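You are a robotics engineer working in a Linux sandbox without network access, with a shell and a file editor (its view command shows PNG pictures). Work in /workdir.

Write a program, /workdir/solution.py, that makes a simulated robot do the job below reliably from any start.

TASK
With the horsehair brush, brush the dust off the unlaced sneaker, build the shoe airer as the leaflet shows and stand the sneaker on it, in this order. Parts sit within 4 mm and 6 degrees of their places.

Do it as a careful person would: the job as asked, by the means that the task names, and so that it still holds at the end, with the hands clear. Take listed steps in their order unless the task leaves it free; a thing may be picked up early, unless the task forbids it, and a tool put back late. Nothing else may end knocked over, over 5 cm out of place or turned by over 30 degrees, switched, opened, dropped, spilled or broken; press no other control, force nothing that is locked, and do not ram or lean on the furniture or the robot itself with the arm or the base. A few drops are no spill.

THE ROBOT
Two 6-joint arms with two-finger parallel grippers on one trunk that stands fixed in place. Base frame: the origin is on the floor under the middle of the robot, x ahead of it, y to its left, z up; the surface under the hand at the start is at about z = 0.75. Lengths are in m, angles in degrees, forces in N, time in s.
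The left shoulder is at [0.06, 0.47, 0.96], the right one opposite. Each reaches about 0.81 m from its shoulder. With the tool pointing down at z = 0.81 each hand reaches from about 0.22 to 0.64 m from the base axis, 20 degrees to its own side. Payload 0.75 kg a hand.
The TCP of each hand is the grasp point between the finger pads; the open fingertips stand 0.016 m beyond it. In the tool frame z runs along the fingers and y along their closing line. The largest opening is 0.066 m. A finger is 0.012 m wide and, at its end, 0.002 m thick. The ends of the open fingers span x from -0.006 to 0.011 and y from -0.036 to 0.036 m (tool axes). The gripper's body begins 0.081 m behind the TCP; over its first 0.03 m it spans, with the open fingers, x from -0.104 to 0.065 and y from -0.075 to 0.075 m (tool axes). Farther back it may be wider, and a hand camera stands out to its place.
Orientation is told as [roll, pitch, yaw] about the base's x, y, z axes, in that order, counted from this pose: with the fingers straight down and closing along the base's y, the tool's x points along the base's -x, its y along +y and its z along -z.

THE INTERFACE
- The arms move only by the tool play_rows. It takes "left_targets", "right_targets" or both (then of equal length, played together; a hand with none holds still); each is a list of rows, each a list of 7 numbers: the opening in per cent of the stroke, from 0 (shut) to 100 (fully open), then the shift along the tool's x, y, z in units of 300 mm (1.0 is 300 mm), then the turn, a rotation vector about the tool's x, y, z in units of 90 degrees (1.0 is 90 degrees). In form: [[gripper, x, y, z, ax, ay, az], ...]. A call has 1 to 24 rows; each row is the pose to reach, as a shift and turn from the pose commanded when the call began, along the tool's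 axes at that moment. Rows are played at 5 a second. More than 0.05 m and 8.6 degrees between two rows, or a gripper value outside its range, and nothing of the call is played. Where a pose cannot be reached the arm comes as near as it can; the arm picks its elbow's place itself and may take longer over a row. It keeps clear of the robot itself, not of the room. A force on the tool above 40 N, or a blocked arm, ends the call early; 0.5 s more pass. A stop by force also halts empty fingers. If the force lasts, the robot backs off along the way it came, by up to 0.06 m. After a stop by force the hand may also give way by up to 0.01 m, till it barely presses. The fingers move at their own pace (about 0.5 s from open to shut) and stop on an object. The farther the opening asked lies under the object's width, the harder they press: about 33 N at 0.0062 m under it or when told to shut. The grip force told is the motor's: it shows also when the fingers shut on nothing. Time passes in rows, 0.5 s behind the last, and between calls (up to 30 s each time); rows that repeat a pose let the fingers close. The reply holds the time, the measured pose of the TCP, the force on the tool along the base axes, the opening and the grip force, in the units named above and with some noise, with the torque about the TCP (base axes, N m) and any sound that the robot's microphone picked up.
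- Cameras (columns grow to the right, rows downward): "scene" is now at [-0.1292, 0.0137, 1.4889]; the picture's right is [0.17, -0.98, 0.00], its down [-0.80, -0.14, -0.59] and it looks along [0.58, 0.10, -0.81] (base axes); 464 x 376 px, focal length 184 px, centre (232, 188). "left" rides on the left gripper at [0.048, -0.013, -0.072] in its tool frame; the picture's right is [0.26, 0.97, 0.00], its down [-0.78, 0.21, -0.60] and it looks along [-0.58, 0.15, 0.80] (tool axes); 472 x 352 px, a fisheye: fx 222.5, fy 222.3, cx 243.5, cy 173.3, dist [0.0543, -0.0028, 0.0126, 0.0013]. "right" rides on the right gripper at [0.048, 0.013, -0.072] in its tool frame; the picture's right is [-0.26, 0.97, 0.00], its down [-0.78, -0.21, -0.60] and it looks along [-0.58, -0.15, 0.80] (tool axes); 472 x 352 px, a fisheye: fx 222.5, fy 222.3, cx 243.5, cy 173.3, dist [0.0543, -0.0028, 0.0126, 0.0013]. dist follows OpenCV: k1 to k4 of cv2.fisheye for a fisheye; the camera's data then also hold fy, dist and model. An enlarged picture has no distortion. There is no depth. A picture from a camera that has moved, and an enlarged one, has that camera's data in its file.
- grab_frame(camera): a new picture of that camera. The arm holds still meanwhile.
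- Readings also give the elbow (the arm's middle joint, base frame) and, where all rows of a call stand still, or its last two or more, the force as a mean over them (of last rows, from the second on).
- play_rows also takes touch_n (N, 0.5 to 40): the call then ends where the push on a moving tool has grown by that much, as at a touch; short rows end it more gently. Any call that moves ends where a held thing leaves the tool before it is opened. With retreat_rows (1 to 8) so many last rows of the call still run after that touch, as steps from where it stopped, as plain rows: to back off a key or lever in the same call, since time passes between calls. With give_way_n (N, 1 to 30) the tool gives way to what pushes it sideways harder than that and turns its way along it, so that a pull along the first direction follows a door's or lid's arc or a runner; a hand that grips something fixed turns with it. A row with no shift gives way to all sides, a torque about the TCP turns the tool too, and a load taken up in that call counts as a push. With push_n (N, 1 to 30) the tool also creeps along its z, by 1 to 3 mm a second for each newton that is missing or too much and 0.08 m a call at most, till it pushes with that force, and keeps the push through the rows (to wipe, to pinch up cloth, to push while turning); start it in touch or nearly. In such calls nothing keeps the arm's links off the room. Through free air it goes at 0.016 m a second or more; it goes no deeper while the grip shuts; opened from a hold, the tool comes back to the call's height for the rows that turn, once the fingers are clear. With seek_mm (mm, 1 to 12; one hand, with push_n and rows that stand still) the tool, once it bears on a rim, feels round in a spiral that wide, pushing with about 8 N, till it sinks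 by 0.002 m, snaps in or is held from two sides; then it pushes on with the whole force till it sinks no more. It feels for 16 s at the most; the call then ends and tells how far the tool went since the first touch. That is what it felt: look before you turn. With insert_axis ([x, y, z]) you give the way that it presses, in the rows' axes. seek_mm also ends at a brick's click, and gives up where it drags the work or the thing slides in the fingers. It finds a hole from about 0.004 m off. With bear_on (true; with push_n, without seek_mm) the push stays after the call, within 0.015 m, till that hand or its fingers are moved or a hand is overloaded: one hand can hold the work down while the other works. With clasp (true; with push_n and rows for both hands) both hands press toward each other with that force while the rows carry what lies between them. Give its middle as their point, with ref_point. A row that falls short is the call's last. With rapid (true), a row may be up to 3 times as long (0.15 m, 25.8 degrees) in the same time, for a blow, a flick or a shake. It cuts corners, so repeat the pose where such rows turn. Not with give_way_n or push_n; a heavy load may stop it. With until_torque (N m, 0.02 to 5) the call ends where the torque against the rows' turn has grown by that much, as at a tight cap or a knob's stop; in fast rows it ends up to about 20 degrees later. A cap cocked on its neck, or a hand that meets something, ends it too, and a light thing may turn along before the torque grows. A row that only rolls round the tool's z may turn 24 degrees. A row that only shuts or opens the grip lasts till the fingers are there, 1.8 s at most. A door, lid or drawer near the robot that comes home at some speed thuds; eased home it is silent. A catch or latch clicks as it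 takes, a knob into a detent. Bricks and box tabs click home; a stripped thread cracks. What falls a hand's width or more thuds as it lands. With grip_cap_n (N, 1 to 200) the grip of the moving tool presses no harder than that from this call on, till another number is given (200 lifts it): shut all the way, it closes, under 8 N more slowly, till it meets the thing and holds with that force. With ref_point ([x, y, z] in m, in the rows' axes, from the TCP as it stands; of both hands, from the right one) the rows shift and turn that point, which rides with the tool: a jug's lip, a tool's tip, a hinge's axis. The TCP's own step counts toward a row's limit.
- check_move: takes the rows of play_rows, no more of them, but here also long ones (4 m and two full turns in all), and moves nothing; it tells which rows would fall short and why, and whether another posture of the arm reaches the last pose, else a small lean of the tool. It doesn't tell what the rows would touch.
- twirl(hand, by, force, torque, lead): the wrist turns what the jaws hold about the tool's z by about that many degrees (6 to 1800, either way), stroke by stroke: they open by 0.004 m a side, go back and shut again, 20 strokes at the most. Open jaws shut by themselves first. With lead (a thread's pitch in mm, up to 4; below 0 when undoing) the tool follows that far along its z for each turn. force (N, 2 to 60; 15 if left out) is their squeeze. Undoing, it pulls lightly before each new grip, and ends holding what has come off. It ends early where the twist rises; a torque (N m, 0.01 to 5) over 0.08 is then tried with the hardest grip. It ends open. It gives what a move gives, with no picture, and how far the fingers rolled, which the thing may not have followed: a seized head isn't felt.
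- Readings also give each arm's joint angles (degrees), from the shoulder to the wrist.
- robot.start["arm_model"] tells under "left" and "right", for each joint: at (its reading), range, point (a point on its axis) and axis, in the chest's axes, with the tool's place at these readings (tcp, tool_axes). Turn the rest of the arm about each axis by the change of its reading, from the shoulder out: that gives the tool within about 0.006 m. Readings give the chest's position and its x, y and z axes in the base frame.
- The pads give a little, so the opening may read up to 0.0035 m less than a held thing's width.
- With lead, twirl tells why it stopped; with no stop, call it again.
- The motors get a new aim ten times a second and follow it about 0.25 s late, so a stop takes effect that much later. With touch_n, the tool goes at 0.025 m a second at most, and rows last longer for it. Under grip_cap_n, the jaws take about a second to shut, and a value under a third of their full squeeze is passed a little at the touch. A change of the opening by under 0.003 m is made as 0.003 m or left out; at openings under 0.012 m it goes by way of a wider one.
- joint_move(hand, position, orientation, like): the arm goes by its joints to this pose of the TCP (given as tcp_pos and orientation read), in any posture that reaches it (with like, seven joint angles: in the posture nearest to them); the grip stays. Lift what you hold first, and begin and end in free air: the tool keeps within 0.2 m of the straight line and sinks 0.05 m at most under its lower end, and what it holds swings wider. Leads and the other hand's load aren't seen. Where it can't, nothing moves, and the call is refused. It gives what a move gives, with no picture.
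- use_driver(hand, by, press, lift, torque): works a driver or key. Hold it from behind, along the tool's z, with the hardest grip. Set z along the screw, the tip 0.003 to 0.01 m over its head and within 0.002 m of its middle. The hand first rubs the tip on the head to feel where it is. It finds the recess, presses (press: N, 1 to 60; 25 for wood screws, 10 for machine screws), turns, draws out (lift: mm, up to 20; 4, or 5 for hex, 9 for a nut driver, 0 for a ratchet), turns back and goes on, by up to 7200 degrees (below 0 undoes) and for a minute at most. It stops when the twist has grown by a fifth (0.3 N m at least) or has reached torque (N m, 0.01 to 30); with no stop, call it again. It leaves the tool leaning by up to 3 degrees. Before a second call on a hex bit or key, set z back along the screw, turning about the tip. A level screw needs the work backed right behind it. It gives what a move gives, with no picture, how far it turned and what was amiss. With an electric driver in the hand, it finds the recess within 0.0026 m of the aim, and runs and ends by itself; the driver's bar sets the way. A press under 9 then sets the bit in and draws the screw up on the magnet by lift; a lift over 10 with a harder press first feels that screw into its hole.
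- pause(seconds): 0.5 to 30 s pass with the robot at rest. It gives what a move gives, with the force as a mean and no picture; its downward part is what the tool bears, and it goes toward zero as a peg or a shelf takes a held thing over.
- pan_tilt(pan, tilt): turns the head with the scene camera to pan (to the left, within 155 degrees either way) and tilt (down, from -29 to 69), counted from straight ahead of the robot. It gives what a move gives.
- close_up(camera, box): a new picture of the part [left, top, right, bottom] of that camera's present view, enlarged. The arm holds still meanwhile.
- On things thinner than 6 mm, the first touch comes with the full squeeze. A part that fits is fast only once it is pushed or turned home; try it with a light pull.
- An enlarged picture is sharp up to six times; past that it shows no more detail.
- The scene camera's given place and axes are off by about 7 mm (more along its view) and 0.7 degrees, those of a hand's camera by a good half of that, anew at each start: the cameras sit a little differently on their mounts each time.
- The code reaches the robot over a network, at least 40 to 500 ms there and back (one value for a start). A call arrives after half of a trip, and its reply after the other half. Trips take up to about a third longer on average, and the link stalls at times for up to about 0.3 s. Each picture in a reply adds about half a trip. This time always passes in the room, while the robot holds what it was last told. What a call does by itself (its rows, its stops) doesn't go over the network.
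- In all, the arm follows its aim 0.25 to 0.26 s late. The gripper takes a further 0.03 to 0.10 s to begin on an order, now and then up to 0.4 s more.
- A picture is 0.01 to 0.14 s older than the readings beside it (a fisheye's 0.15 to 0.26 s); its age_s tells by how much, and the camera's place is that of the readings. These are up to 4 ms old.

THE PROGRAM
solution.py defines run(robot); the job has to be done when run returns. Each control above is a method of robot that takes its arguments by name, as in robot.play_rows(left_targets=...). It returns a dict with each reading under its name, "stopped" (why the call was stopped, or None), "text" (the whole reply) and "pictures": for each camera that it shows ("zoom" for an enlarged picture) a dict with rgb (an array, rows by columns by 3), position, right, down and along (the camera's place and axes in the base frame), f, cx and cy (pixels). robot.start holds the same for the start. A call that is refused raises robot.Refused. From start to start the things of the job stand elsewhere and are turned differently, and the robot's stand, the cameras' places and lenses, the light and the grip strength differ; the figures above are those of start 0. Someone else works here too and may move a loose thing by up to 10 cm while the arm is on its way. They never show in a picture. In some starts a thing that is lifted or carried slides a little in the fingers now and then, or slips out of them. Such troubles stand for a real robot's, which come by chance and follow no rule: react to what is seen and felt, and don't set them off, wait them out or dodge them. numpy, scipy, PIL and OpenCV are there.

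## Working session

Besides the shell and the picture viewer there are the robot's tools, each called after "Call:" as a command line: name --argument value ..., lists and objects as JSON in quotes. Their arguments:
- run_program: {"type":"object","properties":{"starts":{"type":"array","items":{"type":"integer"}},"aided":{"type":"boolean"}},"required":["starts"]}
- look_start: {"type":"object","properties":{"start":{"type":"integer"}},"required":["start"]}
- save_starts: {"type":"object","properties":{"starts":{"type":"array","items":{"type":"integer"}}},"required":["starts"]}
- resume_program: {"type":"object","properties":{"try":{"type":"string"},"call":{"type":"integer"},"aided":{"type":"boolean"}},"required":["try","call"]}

Start 0 reads:
clock: 0.0
left_tcp_pos: [0.3287, 0.1296, 1.0106]
left_orientation: [0.8, 0.5, -0.2]
left_force: [0.1, -1.0, -0.9]
left_torque: [-0.02, 0.02, 0.0]
left_gripper_width: 0.0659
left_finger_force: 0.0
left_joint angles: [51.7, 15.6, 0.0, 78.7, 0.0, 86.6, 51.5]
left_elbow: [0.1452, 0.362, 1.233]
right_tcp_pos: [0.3335, -0.114, 1.0512]
right_orientation: [-0.8, 0.6, 0.3]
right_force: [0.1, 0.0, 0.8]
right_torque: [-0.04, 0.0, 0.0]
right_gripper_width: 0.0659
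right_finger_force: 0.2
right_joint angles: [52.5, 18.9, 0.0, 66.0, 0.0, 96.1, 52.2]
right_elbow: [0.1539, -0.3479, 1.224]
chest position: [0.0001, -0.0001, 0.96]
chest axes: [[1.0, 0.0, 0.0], [0.0, 1.0, 0.0], [0.0, 0.0, 1.0]]
head pan, tilt: [10.0, 53.9]
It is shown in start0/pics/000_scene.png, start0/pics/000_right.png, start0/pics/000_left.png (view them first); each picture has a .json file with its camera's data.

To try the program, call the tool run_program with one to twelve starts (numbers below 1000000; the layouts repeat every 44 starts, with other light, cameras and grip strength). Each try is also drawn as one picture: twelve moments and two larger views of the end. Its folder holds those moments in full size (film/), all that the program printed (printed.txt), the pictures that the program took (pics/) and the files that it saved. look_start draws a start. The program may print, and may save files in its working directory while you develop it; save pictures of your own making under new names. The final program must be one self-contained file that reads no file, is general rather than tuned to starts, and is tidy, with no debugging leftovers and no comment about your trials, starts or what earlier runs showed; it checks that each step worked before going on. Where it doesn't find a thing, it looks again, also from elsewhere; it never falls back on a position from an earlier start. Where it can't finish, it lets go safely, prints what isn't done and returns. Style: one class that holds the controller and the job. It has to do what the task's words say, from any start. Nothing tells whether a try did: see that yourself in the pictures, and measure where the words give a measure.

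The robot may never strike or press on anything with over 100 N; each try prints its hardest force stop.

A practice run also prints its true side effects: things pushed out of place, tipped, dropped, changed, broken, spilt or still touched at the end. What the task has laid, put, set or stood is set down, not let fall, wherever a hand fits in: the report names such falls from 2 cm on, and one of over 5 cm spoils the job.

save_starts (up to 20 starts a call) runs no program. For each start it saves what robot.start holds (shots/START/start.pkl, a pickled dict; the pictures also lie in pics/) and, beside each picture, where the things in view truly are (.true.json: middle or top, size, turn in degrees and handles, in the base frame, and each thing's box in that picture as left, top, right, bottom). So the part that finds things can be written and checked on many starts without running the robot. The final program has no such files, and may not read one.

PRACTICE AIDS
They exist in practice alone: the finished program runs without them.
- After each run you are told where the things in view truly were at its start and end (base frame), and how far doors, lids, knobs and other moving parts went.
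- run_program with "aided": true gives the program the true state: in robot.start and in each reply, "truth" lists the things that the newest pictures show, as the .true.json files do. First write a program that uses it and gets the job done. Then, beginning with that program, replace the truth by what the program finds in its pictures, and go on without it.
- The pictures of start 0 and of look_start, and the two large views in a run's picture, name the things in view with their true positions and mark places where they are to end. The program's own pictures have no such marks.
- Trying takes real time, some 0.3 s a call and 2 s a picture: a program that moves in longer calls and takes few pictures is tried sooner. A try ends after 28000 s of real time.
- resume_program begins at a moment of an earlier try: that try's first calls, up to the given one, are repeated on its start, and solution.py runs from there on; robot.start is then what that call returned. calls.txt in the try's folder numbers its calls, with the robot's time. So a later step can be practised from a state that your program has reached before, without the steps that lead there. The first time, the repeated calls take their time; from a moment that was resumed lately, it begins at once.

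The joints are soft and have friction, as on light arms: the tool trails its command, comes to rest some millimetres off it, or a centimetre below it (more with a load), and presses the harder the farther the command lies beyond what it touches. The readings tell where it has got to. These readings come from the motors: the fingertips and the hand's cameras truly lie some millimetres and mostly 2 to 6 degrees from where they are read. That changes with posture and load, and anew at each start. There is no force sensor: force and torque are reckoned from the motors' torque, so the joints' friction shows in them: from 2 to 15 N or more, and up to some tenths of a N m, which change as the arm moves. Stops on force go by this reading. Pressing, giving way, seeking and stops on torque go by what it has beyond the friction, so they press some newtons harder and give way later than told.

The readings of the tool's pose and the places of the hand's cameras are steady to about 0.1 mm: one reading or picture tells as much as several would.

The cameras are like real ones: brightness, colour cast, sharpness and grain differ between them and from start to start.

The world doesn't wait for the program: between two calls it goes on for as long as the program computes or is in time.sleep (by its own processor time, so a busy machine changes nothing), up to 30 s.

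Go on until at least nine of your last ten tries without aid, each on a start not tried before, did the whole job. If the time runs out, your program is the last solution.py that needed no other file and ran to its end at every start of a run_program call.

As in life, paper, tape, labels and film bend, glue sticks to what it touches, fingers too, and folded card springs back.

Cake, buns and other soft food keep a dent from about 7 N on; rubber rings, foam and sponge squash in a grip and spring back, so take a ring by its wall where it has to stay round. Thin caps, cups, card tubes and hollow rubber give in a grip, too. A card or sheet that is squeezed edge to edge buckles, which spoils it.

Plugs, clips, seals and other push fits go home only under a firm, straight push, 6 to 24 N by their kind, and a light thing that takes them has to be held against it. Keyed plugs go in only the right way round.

```bash
cd /workdir; ls -laR . | head -50; cat start0/pics/*.json; nproc; free -g; python3 -c "import cv2, scipy, numpy; print(cv2.__version__, scipy.__version__, numpy.__version__)"; pip list 2>/dev/null
```

```text
.:
total 16
drwxr-xr-x  4 agent agent 4096 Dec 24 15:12 .
drwxr-xr-x 22 root  root  4096 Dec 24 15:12 ..
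drwxr-xr-x  2 agent agent 4096 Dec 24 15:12 pics
drwxr-xr-x  3 agent agent 4096 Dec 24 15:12 start0

./pics:
total 8
drwxr-xr-x 2 agent agent 4096 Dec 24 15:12 .
drwxr-xr-x 4 agent agent 4096 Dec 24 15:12 ..

./start0:
total 12
drwxr-xr-x 3 agent agent 4096 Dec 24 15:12 .
drwxr-xr-x 4 agent agent 4096 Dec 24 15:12 ..
drwxr-xr-x 2 agent agent 4096 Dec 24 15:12 pics

./start0/pics:
total 824
drwxr-xr-x 2 agent agent   4096 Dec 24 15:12 .
drwxr-xr-x 3 agent agent   4096 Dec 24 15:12 ..
-rw-r--r-- 1 agent agent    273 Jan  1  1970 000_left.json
-rw-r--r-- 1 agent agent 260457 Jan  1  1970 000_left.png
-rw-r--r-- 1 agent agent    276 Jan  1  1970 000_right.json
-rw-r--r-- 1 agent agent 278801 Jan  1  1970 000_right.png
-rw-r--r-- 1 agent agent    197 Jan  1  1970 000_scene.json
-rw-r--r-- 1 agent agent 278303 Jan  1  1970 000_scene.png
{"position": [0.2806, 0.1153, 1.0822], "right": [-0.2536, 0.9672, 0.0158], "down": [0.7823, 0.1954, 0.5914], "along": [0.569, 0.1624, -0.8062], "f": 222.5, "cx": 243.5, "cy": 173.3, "fy": 222.3, "dist": [0.0543, -0.0028, 0.0126, 0.0013], "model": "fisheye", "age_s": 0.203}{"position": [0.2859, -0.1009, 1.1229], "right": [0.2505, 0.968, -0.0164], "down": [0.7839, -0.1929, 0.5902], "along": [0.5681, -0.1608, -0.8071], "f": 222.5, "cx": 243.5, "cy": 173.3, "fy": 222.3, "dist": [0.0543, -0.0028, 0.0126, 0.0013], "model": "fisheye", "age_s": 0.223}{"position": [-0.1292, 0.0137, 1.4889], "right": [0.1737, -0.9848, 0.0], "down": [-0.7959, -0.1404, -0.5889], "along": [0.58, 0.1023, -0.8082], "f": 184.3, "cx": 232.0, "cy": 188.0, "age_s": 0.036}2
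               total        used        free      shared  buff/cache   available
Mem:               3           0           3           0           0           3
Swap:              0           0           0
4.12.0 1.16.1 2.3.5
```

View /workdir/start0/pics/000_scene.png

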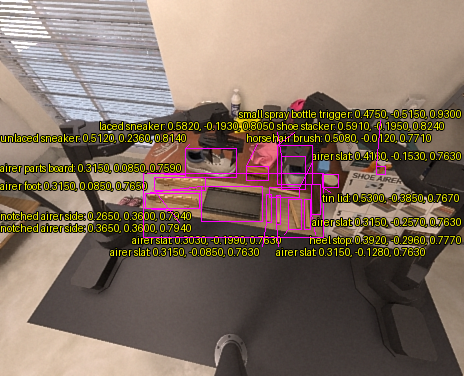

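View /workdir/start0/pics/000_right.png

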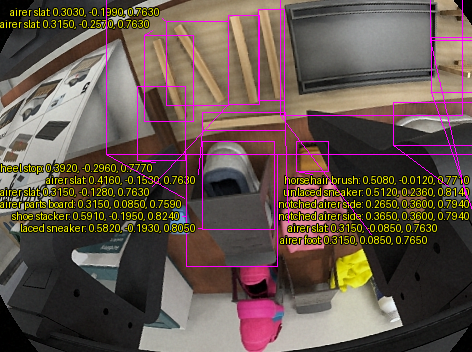

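View /workdir/start0/pics/000_left.png

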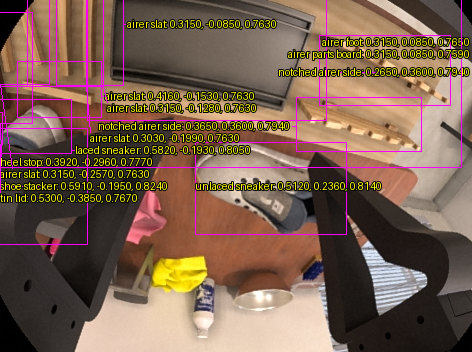

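Call:
save_starts --starts '[0,1,2,3,4,5,6,7,8,9,10,11,12,13,14,15,16,17,18,19]'

```text
shots/0: start.pkl, pics/000_scene.true.json, pics/000_right.true.json, pics/000_left.true.json
shots/1: start.pkl, pics/000_scene.true.json, pics/000_right.true.json, pics/000_left.true.json
shots/2: start.pkl, pics/000_scene.true.json, pics/000_right.true.json, pics/000_left.true.json
shots/3: start.pkl, pics/000_scene.true.json, pics/000_right.true.json, pics/000_left.true.json
shots/4: start.pkl, pics/000_scene.true.json, pics/000_right.true.json, pics/000_left.true.json
shots/5: start.pkl, pics/000_scene.true.json, pics/000_right.true.json, pics/000_left.true.json
shots/6: start.pkl, pics/000_scene.true.json, pics/000_right.true.json, pics/000_left.true.json
shots/7: start.pkl, pics/000_scene.true.json, pics/000_right.true.json, pics/000_left.true.json
shots/8: start.pkl, pics/000_scene.true.json, pics/000_right.true.json, pics/000_left.true.json
shots/9: start.pkl, pics/000_scene.true.json, pics/000_right.true.json, pics/000_left.true.json
shots/10: start.pkl, pics/000_scene.true.json, pics/000_right.true.json, pics/000_left.true.json
shots/11: start.pkl, pics/000_scene.true.json, pics/000_right.true.json, pics/000_left.true.json
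shots/12: start.pkl, pics/000_scene.true.json, pics/000_right.true.json, pics/000_left.true.json
shots/13: start.pkl, pics/000_scene.true.json, pics/000_right.true.json, pics/000_left.true.json
shots/14: start.pkl, pics/000_scene.true.json, pics/000_right.true.json, pics/000_left.true.json
shots/15: start.pkl, pics/000_scene.true.json, pics/000_right.true.json, pics/000_left.true.json
shots/16: start.pkl, pics/000_scene.true.json, pics/000_right.true.json, pics/000_left.true.json
shots/17: start.pkl, pics/000_scene.true.json, pics/000_right.true.json, pics/000_left.true.json
shots/18: start.pkl, pics/000_scene.true.json, pics/000_right.true.json, pics/000_left.true.json
shots/19: start.pkl, pics/000_scene.true.json, pics/000_right.true.json, pics/000_left.true.json
```

Call:
look_start --start 1

```text
clock: 0.0
left_tcp_pos: [0.3701, 0.1925, 1.0164]
left_orientation: [0.6, 0.7, -0.1]
left_force: [-0.2, 0.4, 0.2]
left_torque: [0.02, -0.02, 0.02]
left_gripper_width: 0.0659
left_finger_force: 0.0
left_joint angles: [41.8, 12.1, 0.0, 82.7, 0.0, 86.3, 41.7]
left_elbow: [0.15, 0.3889, 1.2408]
right_tcp_pos: [0.2607, -0.1245, 1.0784]
right_orientation: [-0.8, 0.4, 0.2]
right_force: [1.0, 1.1, 0.7]
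right_torque: [0.0, 0.02, -0.02]
right_gripper_width: 0.0659
right_finger_force: 0.1
right_joint angles: [59.9, 8.7, 0.0, 75.5, 0.0, 96.7, 59.6]
right_elbow: [0.1119, -0.3801, 1.248]
chest position: [-0.0001, -0.0, 0.9601]
chest axes: [[1.0, 0.0, 0.0], [0.0, 1.0, 0.0], [0.0, 0.0, 1.0]]
head pan, tilt: [6.3, 57.8]
pictures: runs/002_start1/pics/000_scene.png, runs/002_start1/pics/000_right.png, runs/002_start1/pics/000_left.png
```

```bash
cd /workdir; cat shots/0/pics/000_scene.true.json; echo; python3 -c "
import pickle
d=pickle.load(open('shots/0/start.pkl','rb'))
for k,v in d.items():
    if k!='pictures': print(k, ':', v)
for k,v in d['pictures'].items(): print(k, {a:b for a,b in v.items() if a!='rgb'})
"
```

```text
{"time_s": 0.0, "things": [{"name": "horsehair brush", "centre": [0.508, -0.012, 0.771], "size": [0.108, 0.04, 0.043], "yaw": -95.0, "tilt": 0, "foot_top_z": [0.75, 0.793], "box": [246, 166, 268, 180]}, {"name": "unlaced sneaker", "centre": [0.512, 0.236, 0.814], "size": [0.267, 0.107, 0.128], "yaw": -89.0, "tilt": 0, "foot_top_z": [0.75, 0.878], "box": [185, 148, 236, 177]}, {"name": "notched airer side", "centre": [0.265, 0.36, 0.794], "size": [0.25, 0.008, 0.076], "yaw": -90.0, "tilt": 0, "foot_top_z": [0.756, 0.832], "box": [145, 193, 199, 208]}, {"name": "notched airer side", "centre": [0.365, 0.36, 0.794], "size": [0.25, 0.008, 0.076], "yaw": -90.0, "tilt": 0, "foot_top_z": [0.756, 0.832], "box": [154, 177, 205, 190]}, {"name": "heel stop", "centre": [0.392, -0.296, 0.777], "size": [0.015, 0.144, 0.042], "yaw": -89.0, "tilt": 0, "foot_top_z": [0.756, 0.798], "box": [311, 184, 320, 214]}, {"name": "airer slat", "centre": [0.315, -0.257, 0.763], "size": [0.015, 0.144, 0.015], "yaw": -90.0, "tilt": 0, "foot_top_z": [0.756, 0.771], "box": [304, 199,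 310, 229]}, {"name": "airer slat", "centre": [0.416, -0.153, 0.763], "size": [0.015, 0.144, 0.015], "yaw": 174.0, "tilt": 0, "foot_top_z": [0.756, 0.771], "box": [269, 187, 299, 197]}, {"name": "airer slat", "centre": [0.303, -0.199, 0.763], "size": [0.015, 0.144, 0.015], "yaw": -75.0, "tilt": 0, "foot_top_z": [0.756, 0.771], "box": [288, 199, 301, 229]}, {"name": "airer slat", "centre": [0.315, -0.128, 0.763], "size": [0.015, 0.144, 0.015], "yaw": -90.0, "tilt": 0, "foot_top_z": [0.756, 0.771], "box": [276, 195, 280, 224]}, {"name": "airer slat", "centre": [0.315, -0.085, 0.763], "size": [0.015, 0.144, 0.015], "yaw": -90.0, "tilt": 0, "foot_top_z": [0.756, 0.771], "box": [266, 194, 271, 222]}, {"name": "airer foot", "centre": [0.315, 0.085, 0.765], "size": [0.27, 0.15, 0.018], "yaw": -90.0, "tilt": 0, "foot_top_z": [0.756, 0.774], "box": [201, 186, 262, 221]}, {"name": "airer parts board", "centre": [0.315, 0.085, 0.759], "size": [0.81, 0.235, 0.018], "yaw": -90.0, "tilt": 0, "foot_top_z": [0.75, 0.768], "box": [143, 173, 323, 237]}, {"name": "shoe stacker", "centre": [0.591, -0.195, 0.824], "size": [0.147, 0.235, 0.148], "yaw": -92.0, "tilt": 0, "foot_top_z": [0.75, 0.898], "box": [277, 145, 312, 184]}, {"name": "laced sneaker", "centre": [0.582, -0.193, 0.805], "size": [0.267, 0.107, 0.11], "yaw": 6.0, "tilt": 0, "foot_top_z": [0.75, 0.86], "box": [281, 156, 305, 189]}, {"name": "tin lid", "centre": [0.53, -0.385, 0.767], "size": [0.078, 0.077, 0.011], "yaw": -80.0, "tilt": 0, "foot_top_z": [0.761, 0.772], "box": [322, 174, 338, 187]}, {"name": "small spray bottle trigger", "centre": [0.475, -0.515, 0.93], "handles": [[0.468, -0.517, 0.925]], "moves": "turns", "axis": [0.17, -0.98, 0.0], "pivot": [0.479, -0.515, 0.953], "now": -0.0, "shut_open": [0.0, 20.0], "box": [376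, 166, 385, 174]}]}
stopped : None
text : clock: 0.0
left_tcp_pos: [0.3287, 0.1296, 1.0106]
left_orientation: [0.8, 0.5, -0.2]
left_force: [0.1, -1.0, -0.9]
left_torque: [-0.02, 0.02, 0.0]
left_gripper_width: 0.0659
left_finger_force: 0.0
left_joint angles: [51.7, 15.6, 0.0, 78.7, 0.0, 86.6, 51.5]
left_elbow: [0.1452, 0.362, 1.233]
right_tcp_pos: [0.3335, -0.114, 1.0512]
right_orientation: [-0.8, 0.6, 0.3]
right_force: [0.1, 0.0, 0.8]
right_torque: [-0.04, 0.0, 0.0]
right_gripper_width: 0.0659
right_finger_force: 0.2
right_joint angles: [52.5, 18.9, 0.0, 66.0, 0.0, 96.1, 52.2]
right_elbow: [0.1539, -0.3479, 1.224]
chest position: [0.0001, -0.0001, 0.96]
chest axes: [[1.0, 0.0, 0.0], [0.0, 1.0, 0.0], [0.0, 0.0, 1.0]]
head pan, tilt: [10.0, 53.9]
clock : 0.0
left_tcp_pos : [0.3287, 0.1296, 1.0106]
left_orientation : [0.8, 0.5, -0.2]
left_force : [0.1, -1.0, -0.9]
left_torque : [-0.02, 0.02, 0.0]
left_gripper_width : 0.0659
left_finger_force : 0.0
left_joint angles : [51.7, 15.6, 0.0, 78.7, 0.0, 86.6, 51.5]
left_elbow : [0.1452, 0.362, 1.233]
right_tcp_pos : [0.3335, -0.114, 1.0512]
right_orientation : [-0.8, 0.6, 0.3]
right_force : [0.1, 0.0, 0.8]
right_torque : [-0.04, 0.0, 0.0]
right_gripper_width : 0.0659
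right_finger_force : 0.2
right_joint angles : [52.5, 18.9, 0.0, 66.0, 0.0, 96.1, 52.2]
right_elbow : [0.1539, -0.3479, 1.224]
chest position : [0.0001, -0.0001, 0.96]
chest axes : [[1.0, 0.0, 0.0], [0.0, 1.0, 0.0], [0.0, 0.0, 1.0]]
head pan, tilt : [10.0, 53.9]
arm_model : {'left': {'at': [51.74, 15.57, 0.0, 78.74, -0.02, 86.65, 51.54], 'range': [[-175.0, 175.0], [-104.0, 70.0], [0.0, 0.0], [2.0, 178.0], [-175.0, 175.0], [-105.0, 126.0], [-175.0, 175.0]], 'point': [[0.06, 0.47, -0.048], [0.06, 0.47, 0.0], [0.06, 0.47, 0.0], [0.1454, 0.3617, 0.273], [0.2689, 0.2051, 0.2579], [0.3306, 0.1268, 0.2504], [0.3296, 0.1282, 0.1457]], 'axis': [[0.0, 0.0, -1.0], [0.7852, 0.6192, 0.0], [0.0, 0.0, 0.0], [0.7852, 0.6192, 0.0], [-0.6175, 0.783, 0.0753], [0.7852, 0.6192, 0.0004], [0.0101, -0.0134, 0.9999]], 'slides': [False, False, False, False, False, False, False], 'tcp': [0.3287, 0.1295, 0.0507], 'tool_axes': [[-1.0, 0.0027, 0.0093], [0.0028, 0.9999, 0.0134], [-0.0093, 0.0134, -0.9999]]}, 'right': {'at': [52.47, 18.93, 0.0, 66.03, 0.02, 96.08, 52.16], 'range': [[-175.0, 175.0], [-104.0, 70.0], [0.0, 0.0], [2.0, 178.0], [-175.0, 175.0], [-105.0, 126.0], [-175.0, 175.0]], 'point': [[0.06, -0.47, -0.0481], [0.06, -0.47, 0.0], [0.06, -0.47, 0.0], [0.1536, -0.3481, 0.2645], [0.275, -0.1901, 0.282], [0.3356, -0.1111, 0.2908], [0.3345, -0.1126, 0.1861]], 'axis': [[0.0, 0.0, 1.0], [-0.7931, 0.6091, 0.0], [0.0, 0.0, 0.0], [-0.7931, 0.6091, 0.0], [0.6068, 0.79, 0.0878], [-0.7931, 0.6091, 0.0003], [-0.0113, -0.0143, -0.9998]], 'slides': [False, False, False, False, False, False, False], 'tcp': [0.3335, -0.114, 0.0911], 'tool_axes': [[-0.9999, -0.0047, 0.0106], [-0.0048, 0.9999, -0.0142], [-0.0105, -0.0142, -0.9998]]}}
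scene {'position': array([-0.1292,  0.0137,  1.4889]), 'right': array([ 0.1737, -0.9848,  0.    ]), 'down': array([-0.7959, -0.1404, -0.5889]), 'along': array([ 0.58  ,  0.1023, -0.8082]), 'f': 184.3, 'cx': 232.0, 'cy': 188.0, 'age_s': 0.036}
right {'position': array([ 0.2859, -0.1009,  1.1229]), 'right': array([ 0.2505,  0.968 , -0.0164]), 'down': array([ 0.7839, -0.1929,  0.5902]), 'along': array([ 0.5681, -0.1608, -0.8071]), 'f': 222.5, 'cx': 243.5, 'cy': 173.3, 'fy': 222.3, 'dist': array([ 0.0543, -0.0028,  0.0126,  0.0013]), 'model': 'fisheye', 'age_s': 0.223}
left {'position': array([0.2806, 0.1153, 1.0822]), 'right': array([-0.2536,  0.9672,  0.0158]), 'down': array([0.7823, 0.1954, 0.5914]), 'along': array([ 0.569 ,  0.1624, -0.8062]), 'f': 222.5, 'cx': 243.5, 'cy': 173.3, 'fy': 222.3, 'dist': array([ 0.0543, -0.0028,  0.0126,  0.0013]), 'model': 'fisheye', 'age_s': 0.203}
```

View /workdir/runs/002_start1/pics/000_scene.png

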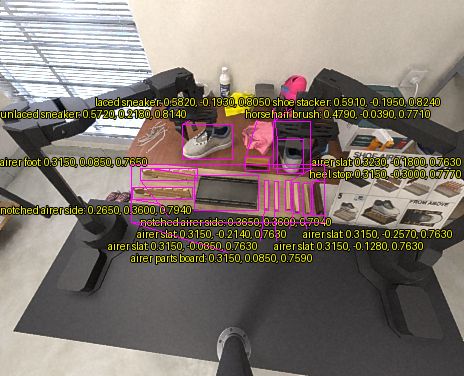

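```bash
cd /workdir; python3 - <<'E'
import json,glob
for s in range(20):
    T={}
    L=[]
    d=json.load(open(f'shots/{s}/pics/000_scene.true.json'))
    print('---',s)
    for t in d['things']:
        if 'size' in t: print('   ',t['name'],t['centre'],t['size'],t['yaw'],t['tilt'])
E
```

```text
--- 0
    horsehair brush [0.508, -0.012, 0.771] [0.108, 0.04, 0.043] -95.0 0
    unlaced sneaker [0.512, 0.236, 0.814] [0.267, 0.107, 0.128] -89.0 0
    notched airer side [0.265, 0.36, 0.794] [0.25, 0.008, 0.076] -90.0 0
    notched airer side [0.365, 0.36, 0.794] [0.25, 0.008, 0.076] -90.0 0
    heel stop [0.392, -0.296, 0.777] [0.015, 0.144, 0.042] -89.0 0
    airer slat [0.315, -0.257, 0.763] [0.015, 0.144, 0.015] -90.0 0
    airer slat [0.416, -0.153, 0.763] [0.015, 0.144, 0.015] 174.0 0
    airer slat [0.303, -0.199, 0.763] [0.015, 0.144, 0.015] -75.0 0
    airer slat [0.315, -0.128, 0.763] [0.015, 0.144, 0.015] -90.0 0
    airer slat [0.315, -0.085, 0.763] [0.015, 0.144, 0.015] -90.0 0
    airer foot [0.315, 0.085, 0.765] [0.27, 0.15, 0.018] -90.0 0
    airer parts board [0.315, 0.085, 0.759] [0.81, 0.235, 0.018] -90.0 0
    shoe stacker [0.591, -0.195, 0.824] [0.147, 0.235, 0.148] -92.0 0
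    laced sneaker [0.582, -0.193, 0.805] [0.267, 0.107, 0.11] 6.0 0
    tin lid [0.53, -0.385, 0.767] [0.078, 0.077, 0.011] -80.0 0
--- 1
    horsehair brush [0.479, -0.039, 0.771] [0.108, 0.04, 0.043] -91.0 0
    unlaced sneaker [0.572, 0.218, 0.814] [0.267, 0.107, 0.128] 118.0 0
    notched airer side [0.265, 0.36, 0.794] [0.25, 0.008, 0.076] -90.0 0
    notched airer side [0.365, 0.36, 0.794] [0.25, 0.008, 0.076] -90.0 0
    heel stop [0.315, -0.3, 0.777] [0.015, 0.144, 0.042] -90.0 0
    airer slat [0.315, -0.257, 0.763] [0.015, 0.144, 0.015] -90.0 0
    airer slat [0.315, -0.214, 0.763] [0.015, 0.144, 0.015] -90.0 0
    airer slat [0.323, -0.18, 0.763] [0.015, 0.144, 0.015] -90.0 0
    airer slat [0.315, -0.128, 0.763] [0.015, 0.144, 0.015] -90.0 0
    airer slat [0.315, -0.085, 0.763] [0.015, 0.144, 0.015] -90.0 0
    airer foot [0.315, 0.085, 0.765] [0.27, 0.15, 0.018] -90.0 0
    airer parts board [0.315, 0.085, 0.759] [0.81, 0.235, 0.018] -90.0 0
    shoe stacker [0.591, -0.195, 0.824] [0.147, 0.235, 0.148] -92.0 0
    laced sneaker [0.582, -0.193, 0.805] [0.267, 0.107, 0.11] 6.0 0
--- 2
    horsehair brush [0.543, -0.002, 0.771] [0.108, 0.04, 0.043] -105.0 0
    unlaced sneaker [0.558, 0.239, 0.814] [0.267, 0.107, 0.128] -89.0 0
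    notched airer side [0.315, 0.36, 0.794] [0.25, 0.008, 0.076] -90.0 0
    notched airer side [0.415, 0.36, 0.794] [0.25, 0.008, 0.076] -90.0 0
    heel stop [0.365, -0.3, 0.777] [0.015, 0.144, 0.042] -90.0 0
    airer slat [0.365, -0.257, 0.763] [0.015, 0.144, 0.015] -90.0 0
    airer slat [0.365, -0.214, 0.763] [0.015, 0.144, 0.015] -90.0 0
    airer slat [0.365, -0.171, 0.763] [0.015, 0.144, 0.015] -90.0 0
    airer slat [0.365, -0.128, 0.763] [0.015, 0.144, 0.015] -90.0 0
    airer slat [0.365, -0.085, 0.763] [0.015, 0.144, 0.015] -90.0 0
    airer foot [0.365, 0.085, 0.765] [0.27, 0.15, 0.018] -90.0 0
    airer parts board [0.365, 0.085, 0.759] [0.81, 0.235, 0.018] -90.0 0
    shoe stacker [0.641, -0.195, 0.824] [0.147, 0.235, 0.148] -92.0 0
    laced sneaker [0.632, -0.193, 0.805] [0.267, 0.107, 0.11] 6.0 0
    tin lid [0.58, -0.385, 0.767] [0.078, 0.077, 0.011] -80.0 0
--- 3
    horsehair brush [0.49, -0.107, 0.771] [0.108, 0.04, 0.043] -72.0 0
    unlaced sneaker [0.524, 0.118, 0.814] [0.267, 0.107, 0.128] -86.0 0
    notched airer side [0.265, 0.26, 0.794] [0.25, 0.008, 0.076] -90.0 0
    notched airer side [0.365, 0.26, 0.794] [0.25, 0.008, 0.076] -90.0 0
    heel stop [0.315, -0.4, 0.777] [0.015, 0.144, 0.042] -90.0 0
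    airer slat [0.315, -0.357, 0.763] [0.015, 0.144, 0.015] -90.0 0
    airer slat [0.304, -0.314, 0.763] [0.015, 0.144, 0.015] -94.0 0
    airer slat [0.315, -0.271, 0.763] [0.015, 0.144, 0.015] -90.0 0
    airer slat [0.315, -0.228, 0.763] [0.015, 0.144, 0.015] -90.0 0
    airer slat [0.315, -0.185, 0.763] [0.015, 0.144, 0.015] -90.0 0
    airer foot [0.315, -0.015, 0.765] [0.27, 0.15, 0.018] -90.0 0
    airer parts board [0.315, -0.015, 0.759] [0.81, 0.235, 0.018] -90.0 0
    shoe stacker [0.591, -0.295, 0.824] [0.147, 0.235, 0.148] -92.0 0
    laced sneaker [0.582, -0.293, 0.805] [0.267, 0.107, 0.11] 6.0 0
    tin lid [0.53, -0.485, 0.767] [0.078, 0.077, 0.011] -80.0 0
    polish tin [0.53, -0.485, 0.759] [0.072, 0.072, 0.019] -80.0 0
--- 4
    horsehair brush [0.496, -0.023, 0.771] [0.108, 0.04, 0.043] -79.0 0
    unlaced sneaker [0.571, 0.218, 0.814] [0.267, 0.107, 0.128] 58.0 0
    notched airer side [0.265, 0.36, 0.794] [0.25, 0.008, 0.076] -90.0 0
    notched airer side [0.365, 0.36, 0.794] [0.25, 0.008, 0.076] -90.0 0
    heel stop [0.315, -0.3, 0.777] [0.015, 0.144, 0.042] -90.0 0
    airer slat [0.315, -0.257, 0.763] [0.015, 0.144, 0.015] -90.0 0
    airer slat [0.315, -0.214, 0.763] [0.015, 0.144, 0.015] -90.0 0
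    airer slat [0.315, -0.171, 0.763] [0.015, 0.144, 0.015] -90.0 0
    airer slat [0.315, -0.128, 0.763] [0.015, 0.144, 0.015] -90.0 0
    airer slat [0.359, -0.089, 0.763] [0.015, 0.144, 0.015] -83.0 0
    airer foot [0.315, 0.085, 0.765] [0.27, 0.15, 0.018] -90.0 0
    airer parts board [0.315, 0.085, 0.759] [0.81, 0.235, 0.018] -90.0 0
    shoe stacker [0.591, -0.195, 0.824] [0.147, 0.235, 0.148] -92.0 0
    laced sneaker [0.582, -0.193, 0.805] [0.267, 0.107, 0.11] 6.0 0
    tin lid [0.53, -0.385, 0.767] [0.078, 0.077, 0.011] -80.0 0
--- 5
    horsehair brush [0.502, -0.135, 0.771] [0.108, 0.04, 0.043] -80.0 0
    unlaced sneaker [0.544, 0.123, 0.814] [0.267, 0.107, 0.128] 99.0 0
    notched airer side [0.265, 0.26, 0.794] [0.25, 0.008, 0.076] -90.0 0
    notched airer side [0.365, 0.26, 0.794] [0.25, 0.008, 0.076] -90.0 0
    heel stop [0.315, -0.4, 0.777] [0.015, 0.144, 0.042] -90.0 0
    airer slat [0.315, -0.357, 0.763] [0.015, 0.144, 0.015] -90.0 0
    airer slat [0.315, -0.314, 0.763] [0.015, 0.144, 0.015] -90.0 0
    airer slat [0.315, -0.271, 0.763] [0.015, 0.144, 0.015] -90.0 0
    airer slat [0.345, -0.225, 0.763] [0.015, 0.144, 0.015] 93.0 0
    airer slat [0.315, -0.185, 0.763] [0.015, 0.144, 0.015] -90.0 0
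    airer foot [0.315, -0.015, 0.765] [0.27, 0.15, 0.018] -90.0 0
    airer parts board [0.315, -0.015, 0.759] [0.81, 0.235, 0.018] -90.0 0
    shoe stacker [0.591, -0.295, 0.824] [0.147, 0.235, 0.148] -92.0 0
    laced sneaker [0.582, -0.293, 0.805] [0.267, 0.107, 0.11] 6.0 0
    tin lid [0.53, -0.485, 0.767] [0.078, 0.077, 0.011] -80.0 0
--- 6
    horsehair brush [0.481, -0.094, 0.771] [0.108, 0.04, 0.043] -87.0 0
    unlaced sneaker [0.555, 0.139, 0.814] [0.267, 0.107, 0.128] -74.0 0
    notched airer side [0.265, 0.31, 0.794] [0.25, 0.008, 0.076] -90.0 0
    notched airer side [0.365, 0.31, 0.794] [0.25, 0.008, 0.076] -90.0 0
    heel stop [0.315, -0.35, 0.777] [0.015, 0.144, 0.042] -90.0 0
    airer slat [0.315, -0.307, 0.763] [0.015, 0.144, 0.015] -90.0 0
    airer slat [0.315, -0.264, 0.763] [0.015, 0.144, 0.015] -90.0 0
    airer slat [0.315, -0.221, 0.763] [0.015, 0.144, 0.015] -90.0 0
    airer slat [0.315, -0.178, 0.763] [0.015, 0.144, 0.015] -90.0 0
    airer slat [0.315, -0.135, 0.763] [0.015, 0.144, 0.015] -90.0 0
    shoe stacker [0.591, -0.245, 0.824] [0.147, 0.235, 0.148] -92.0 0
    laced sneaker [0.582, -0.243, 0.805] [0.267, 0.107, 0.11] 6.0 0
    airer foot [0.315, 0.035, 0.765] [0.27, 0.15, 0.018] -90.0 0
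    airer parts board [0.315, 0.035, 0.759] [0.81, 0.235, 0.018] -90.0 0
    tin lid [0.53, -0.435, 0.767] [0.078, 0.077, 0.011] -80.0 0
--- 7
    horsehair brush [0.551, -0.112, 0.771] [0.108, 0.04, 0.043] -97.0 0
    unlaced sneaker [0.596, 0.215, 0.814] [0.267, 0.107, 0.128] 82.0 0
    notched airer side [0.315, 0.26, 0.794] [0.25, 0.008, 0.076] -90.0 0
    notched airer side [0.415, 0.26, 0.794] [0.25, 0.008, 0.076] -90.0 0
    heel stop [0.365, -0.4, 0.777] [0.015, 0.144, 0.042] -90.0 0
    airer slat [0.365, -0.357, 0.763] [0.015, 0.144, 0.015] -90.0 0
    airer slat [0.365, -0.314, 0.763] [0.015, 0.144, 0.015] -90.0 0
    airer slat [0.365, -0.271, 0.763] [0.015, 0.144, 0.015] -90.0 0
    airer slat [0.365, -0.228, 0.763] [0.015, 0.144, 0.015] -90.0 0
    airer slat [0.365, -0.185, 0.763] [0.015, 0.144, 0.015] -90.0 0
    airer foot [0.365, -0.015, 0.765] [0.27, 0.15, 0.018] -90.0 0
    airer parts board [0.365, -0.015, 0.759] [0.81, 0.235, 0.018] -90.0 0
    shoe stacker [0.641, -0.295, 0.824] [0.147, 0.235, 0.148] -92.0 0
    laced sneaker [0.632, -0.293, 0.805] [0.267, 0.107, 0.11] 6.0 0
    tin lid [0.58, -0.485, 0.767] [0.078, 0.077, 0.011] -80.0 0
--- 8
    horsehair brush [0.496, -0.069, 0.771] [0.108, 0.04, 0.043] -103.0 0
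    unlaced sneaker [0.579, 0.115, 0.814] [0.267, 0.107, 0.128] 0.0 0
    notched airer side [0.265, 0.31, 0.794] [0.25, 0.008, 0.076] -90.0 0
    notched airer side [0.365, 0.31, 0.794] [0.25, 0.008, 0.076] -90.0 0
    heel stop [0.315, -0.35, 0.777] [0.015, 0.144, 0.042] -90.0 0
    airer slat [0.315, -0.307, 0.763] [0.015, 0.144, 0.015] -90.0 0
    airer slat [0.315, -0.264, 0.763] [0.015, 0.144, 0.015] -90.0 0
    airer slat [0.315, -0.221, 0.763] [0.015, 0.144, 0.015] -90.0 0
    airer slat [0.315, -0.178, 0.763] [0.015, 0.144, 0.015] -90.0 0
    airer slat [0.315, -0.135, 0.763] [0.015, 0.144, 0.015] -90.0 0
    airer foot [0.315, 0.035, 0.765] [0.27, 0.15, 0.018] -90.0 0
    airer parts board [0.315, 0.035, 0.759] [0.81, 0.235, 0.018] -90.0 0
    shoe stacker [0.591, -0.245, 0.824] [0.147, 0.235, 0.148] -92.0 0
    laced sneaker [0.582, -0.243, 0.805] [0.267, 0.107, 0.11] 6.0 0
    tin lid [0.53, -0.435, 0.767] [0.078, 0.077, 0.011] -80.0 0
--- 9
    horsehair brush [0.51, -0.096, 0.771] [0.108, 0.04, 0.043] -81.0 0
    unlaced sneaker [0.538, 0.137, 0.814] [0.267, 0.107, 0.128] 101.0 0
    notched airer side [0.265, 0.31, 0.794] [0.25, 0.008, 0.076] -90.0 0
    notched airer side [0.365, 0.31, 0.794] [0.25, 0.008, 0.076] -90.0 0
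    heel stop [0.315, -0.35, 0.777] [0.015, 0.144, 0.042] -90.0 0
    airer slat [0.315, -0.307, 0.763] [0.015, 0.144, 0.015] -90.0 0
    airer slat [0.315, -0.264, 0.763] [0.015, 0.144, 0.015] -90.0 0
    airer slat [0.416, -0.206, 0.763] [0.015, 0.144, 0.015] -5.0 0
    airer slat [0.315, -0.178, 0.763] [0.015, 0.144, 0.015] -90.0 0
    airer slat [0.315, -0.135, 0.763] [0.015, 0.144, 0.015] -90.0 0
    shoe stacker [0.591, -0.245, 0.824] [0.147, 0.235, 0.148] -92.0 0
    laced sneaker [0.582, -0.243, 0.805] [0.267, 0.107, 0.11] 6.0 0
    airer foot [0.315, 0.035, 0.765] [0.27, 0.15, 0.018] -90.0 0
    airer parts board [0.315, 0.035, 0.759] [0.81, 0.235, 0.018] -90.0 0
    tin lid [0.53, -0.435, 0.767] [0.078, 0.077, 0.011] -80.0 0
--- 10
    horsehair brush [0.476, -0.084, 0.771] [0.108, 0.04, 0.043] -94.0 0
    unlaced sneaker [0.557, 0.207, 0.814] [0.267, 0.107, 0.128] 111.0 0
    notched airer side [0.265, 0.31, 0.794] [0.25, 0.008, 0.076] -90.0 0
    notched airer side [0.365, 0.31, 0.794] [0.25, 0.008, 0.076] -90.0 0
    heel stop [0.315, -0.35, 0.777] [0.015, 0.144, 0.042] -90.0 0
    airer slat [0.315, -0.307, 0.763] [0.015, 0.144, 0.015] -90.0 0
    airer slat [0.315, -0.264, 0.763] [0.015, 0.144, 0.015] -90.0 0
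    airer slat [0.315, -0.221, 0.763] [0.015, 0.144, 0.015] -90.0 0
    airer slat [0.315, -0.178, 0.763] [0.015, 0.144, 0.015] -90.0 0
    airer slat [0.315, -0.135, 0.763] [0.015, 0.144, 0.015] -90.0 0
    airer foot [0.315, 0.035, 0.765] [0.27, 0.15, 0.018] -90.0 0
    airer parts board [0.315, 0.035, 0.759] [0.81, 0.235, 0.018] -90.0 0
    shoe stacker [0.591, -0.245, 0.824] [0.147, 0.235, 0.148] -92.0 0
    laced sneaker [0.582, -0.243, 0.805] [0.267, 0.107, 0.11] 6.0 0
    tin lid [0.53, -0.435, 0.767] [0.078, 0.077, 0.011] -80.0 0
--- 11
    horsehair brush [0.485, 0.055, 0.771] [0.108, 0.04, 0.043] -88.0 0
    unlaced sneaker [0.511, 0.273, 0.814] [0.267, 0.107, 0.128] -89.0 0
    notched airer side [0.265, 0.46, 0.794] [0.25, 0.008, 0.076] -90.0 0
    notched airer side [0.365, 0.46, 0.794] [0.25, 0.008, 0.076] -90.0 0
    heel stop [0.315, -0.2, 0.777] [0.015, 0.144, 0.042] -90.0 0
    airer slat [0.315, -0.157, 0.763] [0.015, 0.144, 0.015] -90.0 0
    airer slat [0.315, -0.114, 0.763] [0.015, 0.144, 0.015] -90.0 0
    airer slat [0.315, -0.071, 0.763] [0.015, 0.144, 0.015] -90.0 0
    airer slat [0.315, -0.028, 0.763] [0.015, 0.144, 0.015] -90.0 0
    airer slat [0.315, 0.015, 0.763] [0.015, 0.144, 0.015] -90.0 0
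    airer foot [0.315, 0.185, 0.765] [0.27, 0.15, 0.018] -90.0 0
    airer parts board [0.315, 0.185, 0.759] [0.81, 0.235, 0.018] -90.0 0
    shoe stacker [0.591, -0.095, 0.824] [0.147, 0.235, 0.148] -92.0 0
    laced sneaker [0.582, -0.093, 0.805] [0.267, 0.107, 0.11] 6.0 0
    leaflet [0.31, -0.44, 0.883] [0.42, 0.193, 0.265] -90.0 0
--- 12
    horsehair brush [0.505, 0.12, 0.771] [0.108, 0.04, 0.043] -106.0 0
    unlaced sneaker [0.533, 0.345, 0.814] [0.267, 0.107, 0.128] 97.0 0
    notched airer side [0.265, 0.46, 0.794] [0.25, 0.008, 0.076] -90.0 0
    notched airer side [0.365, 0.46, 0.794] [0.25, 0.008, 0.076] -90.0 0
    heel stop [0.315, -0.2, 0.777] [0.015, 0.144, 0.042] -90.0 0
    airer slat [0.315, -0.157, 0.763] [0.015, 0.144, 0.015] -90.0 0
    airer slat [0.315, -0.114, 0.763] [0.015, 0.144, 0.015] -90.0 0
    airer slat [0.315, -0.071, 0.763] [0.015, 0.144, 0.015] -90.0 0
    airer slat [0.315, -0.028, 0.763] [0.015, 0.144, 0.015] -90.0 0
    airer slat [0.315, 0.015, 0.763] [0.015, 0.144, 0.015] -90.0 0
    airer foot [0.315, 0.185, 0.765] [0.27, 0.15, 0.018] -90.0 0
    airer parts board [0.315, 0.185, 0.759] [0.81, 0.235, 0.018] -90.0 0
    shoe stacker [0.591, -0.095, 0.824] [0.147, 0.235, 0.148] -92.0 0
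    laced sneaker [0.582, -0.093, 0.805] [0.267, 0.107, 0.11] 6.0 0
--- 13
    horsehair brush [0.508, -0.029, 0.771] [0.108, 0.04, 0.043] -104.0 0
    unlaced sneaker [0.572, 0.184, 0.814] [0.267, 0.107, 0.128] -94.0 0
    notched airer side [0.265, 0.36, 0.794] [0.25, 0.008, 0.076] -90.0 0
    notched airer side [0.365, 0.36, 0.794] [0.25, 0.008, 0.076] -90.0 0
    heel stop [0.315, -0.3, 0.777] [0.015, 0.144, 0.042] -90.0 0
    airer slat [0.315, -0.257, 0.763] [0.015, 0.144, 0.015] -90.0 0
    airer slat [0.315, -0.214, 0.763] [0.015, 0.144, 0.015] -90.0 0
    airer slat [0.315, -0.171, 0.763] [0.015, 0.144, 0.015] -90.0 0
    airer slat [0.315, -0.128, 0.763] [0.015, 0.144, 0.015] -90.0 0
    airer slat [0.355, -0.099, 0.763] [0.015, 0.144, 0.015] 89.0 0
    airer foot [0.315, 0.085, 0.765] [0.27, 0.15, 0.018] -90.0 0
    airer parts board [0.315, 0.085, 0.759] [0.81, 0.235, 0.018] -90.0 0
    shoe stacker [0.591, -0.195, 0.824] [0.147, 0.235, 0.148] -92.0 0
    laced sneaker [0.582, -0.193, 0.805] [0.267, 0.107, 0.11] 6.0 0
    tin lid [0.53, -0.385, 0.767] [0.078, 0.077, 0.011] -80.0 0
--- 14
    horsehair brush [0.532, -0.024, 0.771] [0.108, 0.04, 0.043] -97.0 0
    unlaced sneaker [0.599, 0.194, 0.814] [0.267, 0.107, 0.128] -103.0 0
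    notched airer side [0.315, 0.36, 0.794] [0.25, 0.008, 0.076] -90.0 0
    notched airer side [0.415, 0.36, 0.794] [0.25, 0.008, 0.076] -90.0 0
    heel stop [0.365, -0.3, 0.777] [0.015, 0.144, 0.042] -90.0 0
    airer slat [0.365, -0.257, 0.763] [0.015, 0.144, 0.015] -90.0 0
    airer slat [0.365, -0.214, 0.763] [0.015, 0.144, 0.015] -90.0 0
    airer slat [0.365, -0.171, 0.763] [0.015, 0.144, 0.015] -90.0 0
    airer slat [0.463, -0.089, 0.763] [0.015, 0.144, 0.015] 2.0 0
    airer slat [0.365, -0.085, 0.763] [0.015, 0.144, 0.015] -90.0 0
    airer foot [0.365, 0.085, 0.765] [0.27, 0.15, 0.018] -90.0 0
    airer parts board [0.365, 0.085, 0.759] [0.81, 0.235, 0.018] -90.0 0
--- 15
    horsehair brush [0.51, -0.028, 0.771] [0.108, 0.04, 0.043] -91.0 0
    unlaced sneaker [0.575, 0.238, 0.814] [0.267, 0.107, 0.128] -96.0 0
    notched airer side [0.265, 0.36, 0.794] [0.25, 0.008, 0.076] -90.0 0
    notched airer side [0.365, 0.36, 0.794] [0.25, 0.008, 0.076] -90.0 0
    heel stop [0.315, -0.3, 0.777] [0.015, 0.144, 0.042] -90.0 0
    airer slat [0.358, -0.257, 0.763] [0.015, 0.144, 0.015] -91.0 0
    airer slat [0.315, -0.214, 0.763] [0.015, 0.144, 0.015] -90.0 0
    airer slat [0.315, -0.171, 0.763] [0.015, 0.144, 0.015] -90.0 0
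    airer slat [0.315, -0.128, 0.763] [0.015, 0.144, 0.015] -90.0 0
    airer slat [0.331, -0.079, 0.763] [0.015, 0.144, 0.015] -83.0 0
    airer foot [0.315, 0.085, 0.765] [0.27, 0.15, 0.018] -90.0 0
    airer parts board [0.315, 0.085, 0.759] [0.81, 0.235, 0.018] -90.0 0
    shoe stacker [0.591, -0.195, 0.824] [0.147, 0.235, 0.148] -92.0 0
    laced sneaker [0.582, -0.193, 0.805] [0.267, 0.107, 0.11] 6.0 0
    tin lid [0.53, -0.385, 0.767] [0.078, 0.077, 0.011] -80.0 0
--- 16
    horsehair brush [0.559, 0.013, 0.771] [0.108, 0.04, 0.043] -81.0 0
    unlaced sneaker [0.575, 0.223, 0.814] [0.267, 0.107, 0.128] -89.0 0
    notched airer side [0.315, 0.36, 0.794] [0.25, 0.008, 0.076] -90.0 0
    notched airer side [0.415, 0.36, 0.794] [0.25, 0.008, 0.076] -90.0 0
    heel stop [0.365, -0.3, 0.777] [0.015, 0.144, 0.042] -90.0 0
    airer slat [0.35, -0.253, 0.763] [0.015, 0.144, 0.015] -92.0 0
    airer slat [0.365, -0.214, 0.763] [0.015, 0.144, 0.015] -90.0 0
    airer slat [0.365, -0.171, 0.763] [0.015, 0.144, 0.015] -90.0 0
    airer slat [0.365, -0.128, 0.763] [0.015, 0.144, 0.015] -90.0 0
    airer slat [0.365, -0.085, 0.763] [0.015, 0.144, 0.015] -90.0 0
    airer foot [0.365, 0.085, 0.765] [0.27, 0.15, 0.018] -90.0 0
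    airer parts board [0.365, 0.085, 0.759] [0.81, 0.235, 0.018] -90.0 0
    shoe stacker [0.641, -0.195, 0.824] [0.147, 0.235, 0.148] -92.0 0
--- 17
    horsehair brush [0.587, -0.017, 0.771] [0.108, 0.04, 0.043] -86.0 0
    unlaced sneaker [0.651, 0.27, 0.814] [0.267, 0.107, 0.128] 89.0 0
    notched airer side [0.365, 0.36, 0.794] [0.25, 0.008, 0.076] -90.0 0
    notched airer side [0.465, 0.36, 0.794] [0.25, 0.008, 0.076] -90.0 0
    heel stop [0.415, -0.3, 0.777] [0.015, 0.144, 0.042] -90.0 0
    airer slat [0.415, -0.257, 0.763] [0.015, 0.144, 0.015] -90.0 0
    airer slat [0.415, -0.214, 0.763] [0.015, 0.144, 0.015] -90.0 0
    airer slat [0.415, -0.171, 0.763] [0.015, 0.144, 0.015] -90.0 0
    airer slat [0.415, -0.128, 0.763] [0.015, 0.144, 0.015] -90.0 0
    airer slat [0.415, -0.085, 0.763] [0.015, 0.144, 0.015] -90.0 0
    airer foot [0.415, 0.085, 0.765] [0.27, 0.15, 0.018] -90.0 0
    airer parts board [0.415, 0.085, 0.759] [0.81, 0.235, 0.018] -90.0 0
    shoe stacker [0.691, -0.195, 0.824] [0.147, 0.235, 0.148] -92.0 0
    laced sneaker [0.682, -0.193, 0.805] [0.267, 0.107, 0.11] 6.0 0
    leaflet [0.41, -0.54, 0.883] [0.42, 0.193, 0.265] -90.0 0
--- 18
    horsehair brush [0.495, -0.046, 0.771] [0.108, 0.04, 0.043] 84.0 0
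    unlaced sneaker [0.551, 0.297, 0.814] [0.267, 0.107, 0.128] -77.0 0
    notched airer side [0.265, 0.36, 0.794] [0.25, 0.008, 0.076] -90.0 0
    notched airer side [0.365, 0.36, 0.794] [0.25, 0.008, 0.076] -90.0 0
    heel stop [0.315, -0.3, 0.777] [0.015, 0.144, 0.042] -90.0 0
    airer slat [0.315, -0.257, 0.763] [0.015, 0.144, 0.015] -90.0 0
    airer slat [0.315, -0.214, 0.763] [0.015, 0.144, 0.015] -90.0 0
    airer slat [0.315, -0.171, 0.763] [0.015, 0.144, 0.015] -90.0 0
    airer slat [0.315, -0.128, 0.763] [0.015, 0.144, 0.015] -90.0 0
    airer slat [0.315, -0.085, 0.763] [0.015, 0.144, 0.015] -90.0 0
    shoe stacker [0.591, -0.195, 0.824] [0.147, 0.235, 0.148] -92.0 0
    airer foot [0.315, 0.085, 0.765] [0.27, 0.15, 0.018] -90.0 0
    airer parts board [0.315, 0.085, 0.759] [0.81, 0.235, 0.018] -90.0 0
    laced sneaker [0.582, -0.193, 0.805] [0.267, 0.107, 0.11] 6.0 0
    tin lid [0.53, -0.385, 0.767] [0.078, 0.077, 0.011] -80.0 0
    polish tin [0.53, -0.385, 0.759] [0.072, 0.072, 0.019] -80.0 0
--- 19
    horsehair brush [0.602, -0.083, 0.771] [0.108, 0.04, 0.043] 86.0 0
    unlaced sneaker [0.628, 0.183, 0.814] [0.267, 0.107, 0.128] -85.0 0
    notched airer side [0.365, 0.31, 0.794] [0.25, 0.008, 0.076] -90.0 0
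    notched airer side [0.465, 0.31, 0.794] [0.25, 0.008, 0.076] -90.0 0
    heel stop [0.415, -0.35, 0.777] [0.015, 0.144, 0.042] -90.0 0
    airer slat [0.415, -0.307, 0.763] [0.015, 0.144, 0.015] -90.0 0
    airer slat [0.415, -0.264, 0.763] [0.015, 0.144, 0.015] -90.0 0
    airer slat [0.415, -0.221, 0.763] [0.015, 0.144, 0.015] -90.0 0
    airer slat [0.415, -0.178, 0.763] [0.015, 0.144, 0.015] -90.0 0
    airer slat [0.415, -0.135, 0.763] [0.015, 0.144, 0.015] -90.0 0
    airer foot [0.415, 0.035, 0.765] [0.27, 0.15, 0.018] -90.0 0
    airer parts board [0.415, 0.035, 0.759] [0.81, 0.235, 0.018] -90.0 0
    shoe stacker [0.691, -0.245, 0.824] [0.147, 0.235, 0.148] -92.0 0
    laced sneaker [0.682, -0.243, 0.805] [0.267, 0.107, 0.11] 6.0 0
    tin lid [0.63, -0.435, 0.767] [0.078, 0.077, 0.011] -80.0 0
    leaflet [0.41, -0.59, 0.883] [0.42, 0.193, 0.265] -90.0 0
```

```bash
cd /workdir; cat > solution.py <<'E'
import numpy as np
def run(robot):
    r = robot.pan_tilt(pan=-35, tilt=55)
    print(r['text'])
    r = robot.close_up(camera='scene', box=[150,100,350,300])
    print(r['text'])
    r = robot.pan_tilt(pan=0, tilt=58)
    for box in ([120,150,220,230],[200,150,300,230],[150,110,250,190],[220,110,320,190],[250,160,350,240]):
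        r = robot.close_up(camera='scene', box=box)
        print(r['text'], {k:v for k,v in r['pictures']['zoom'].items() if k!='rgb'}, r['pictures']['zoom']['rgb'].shape)
E
```

```text
(no output)
```

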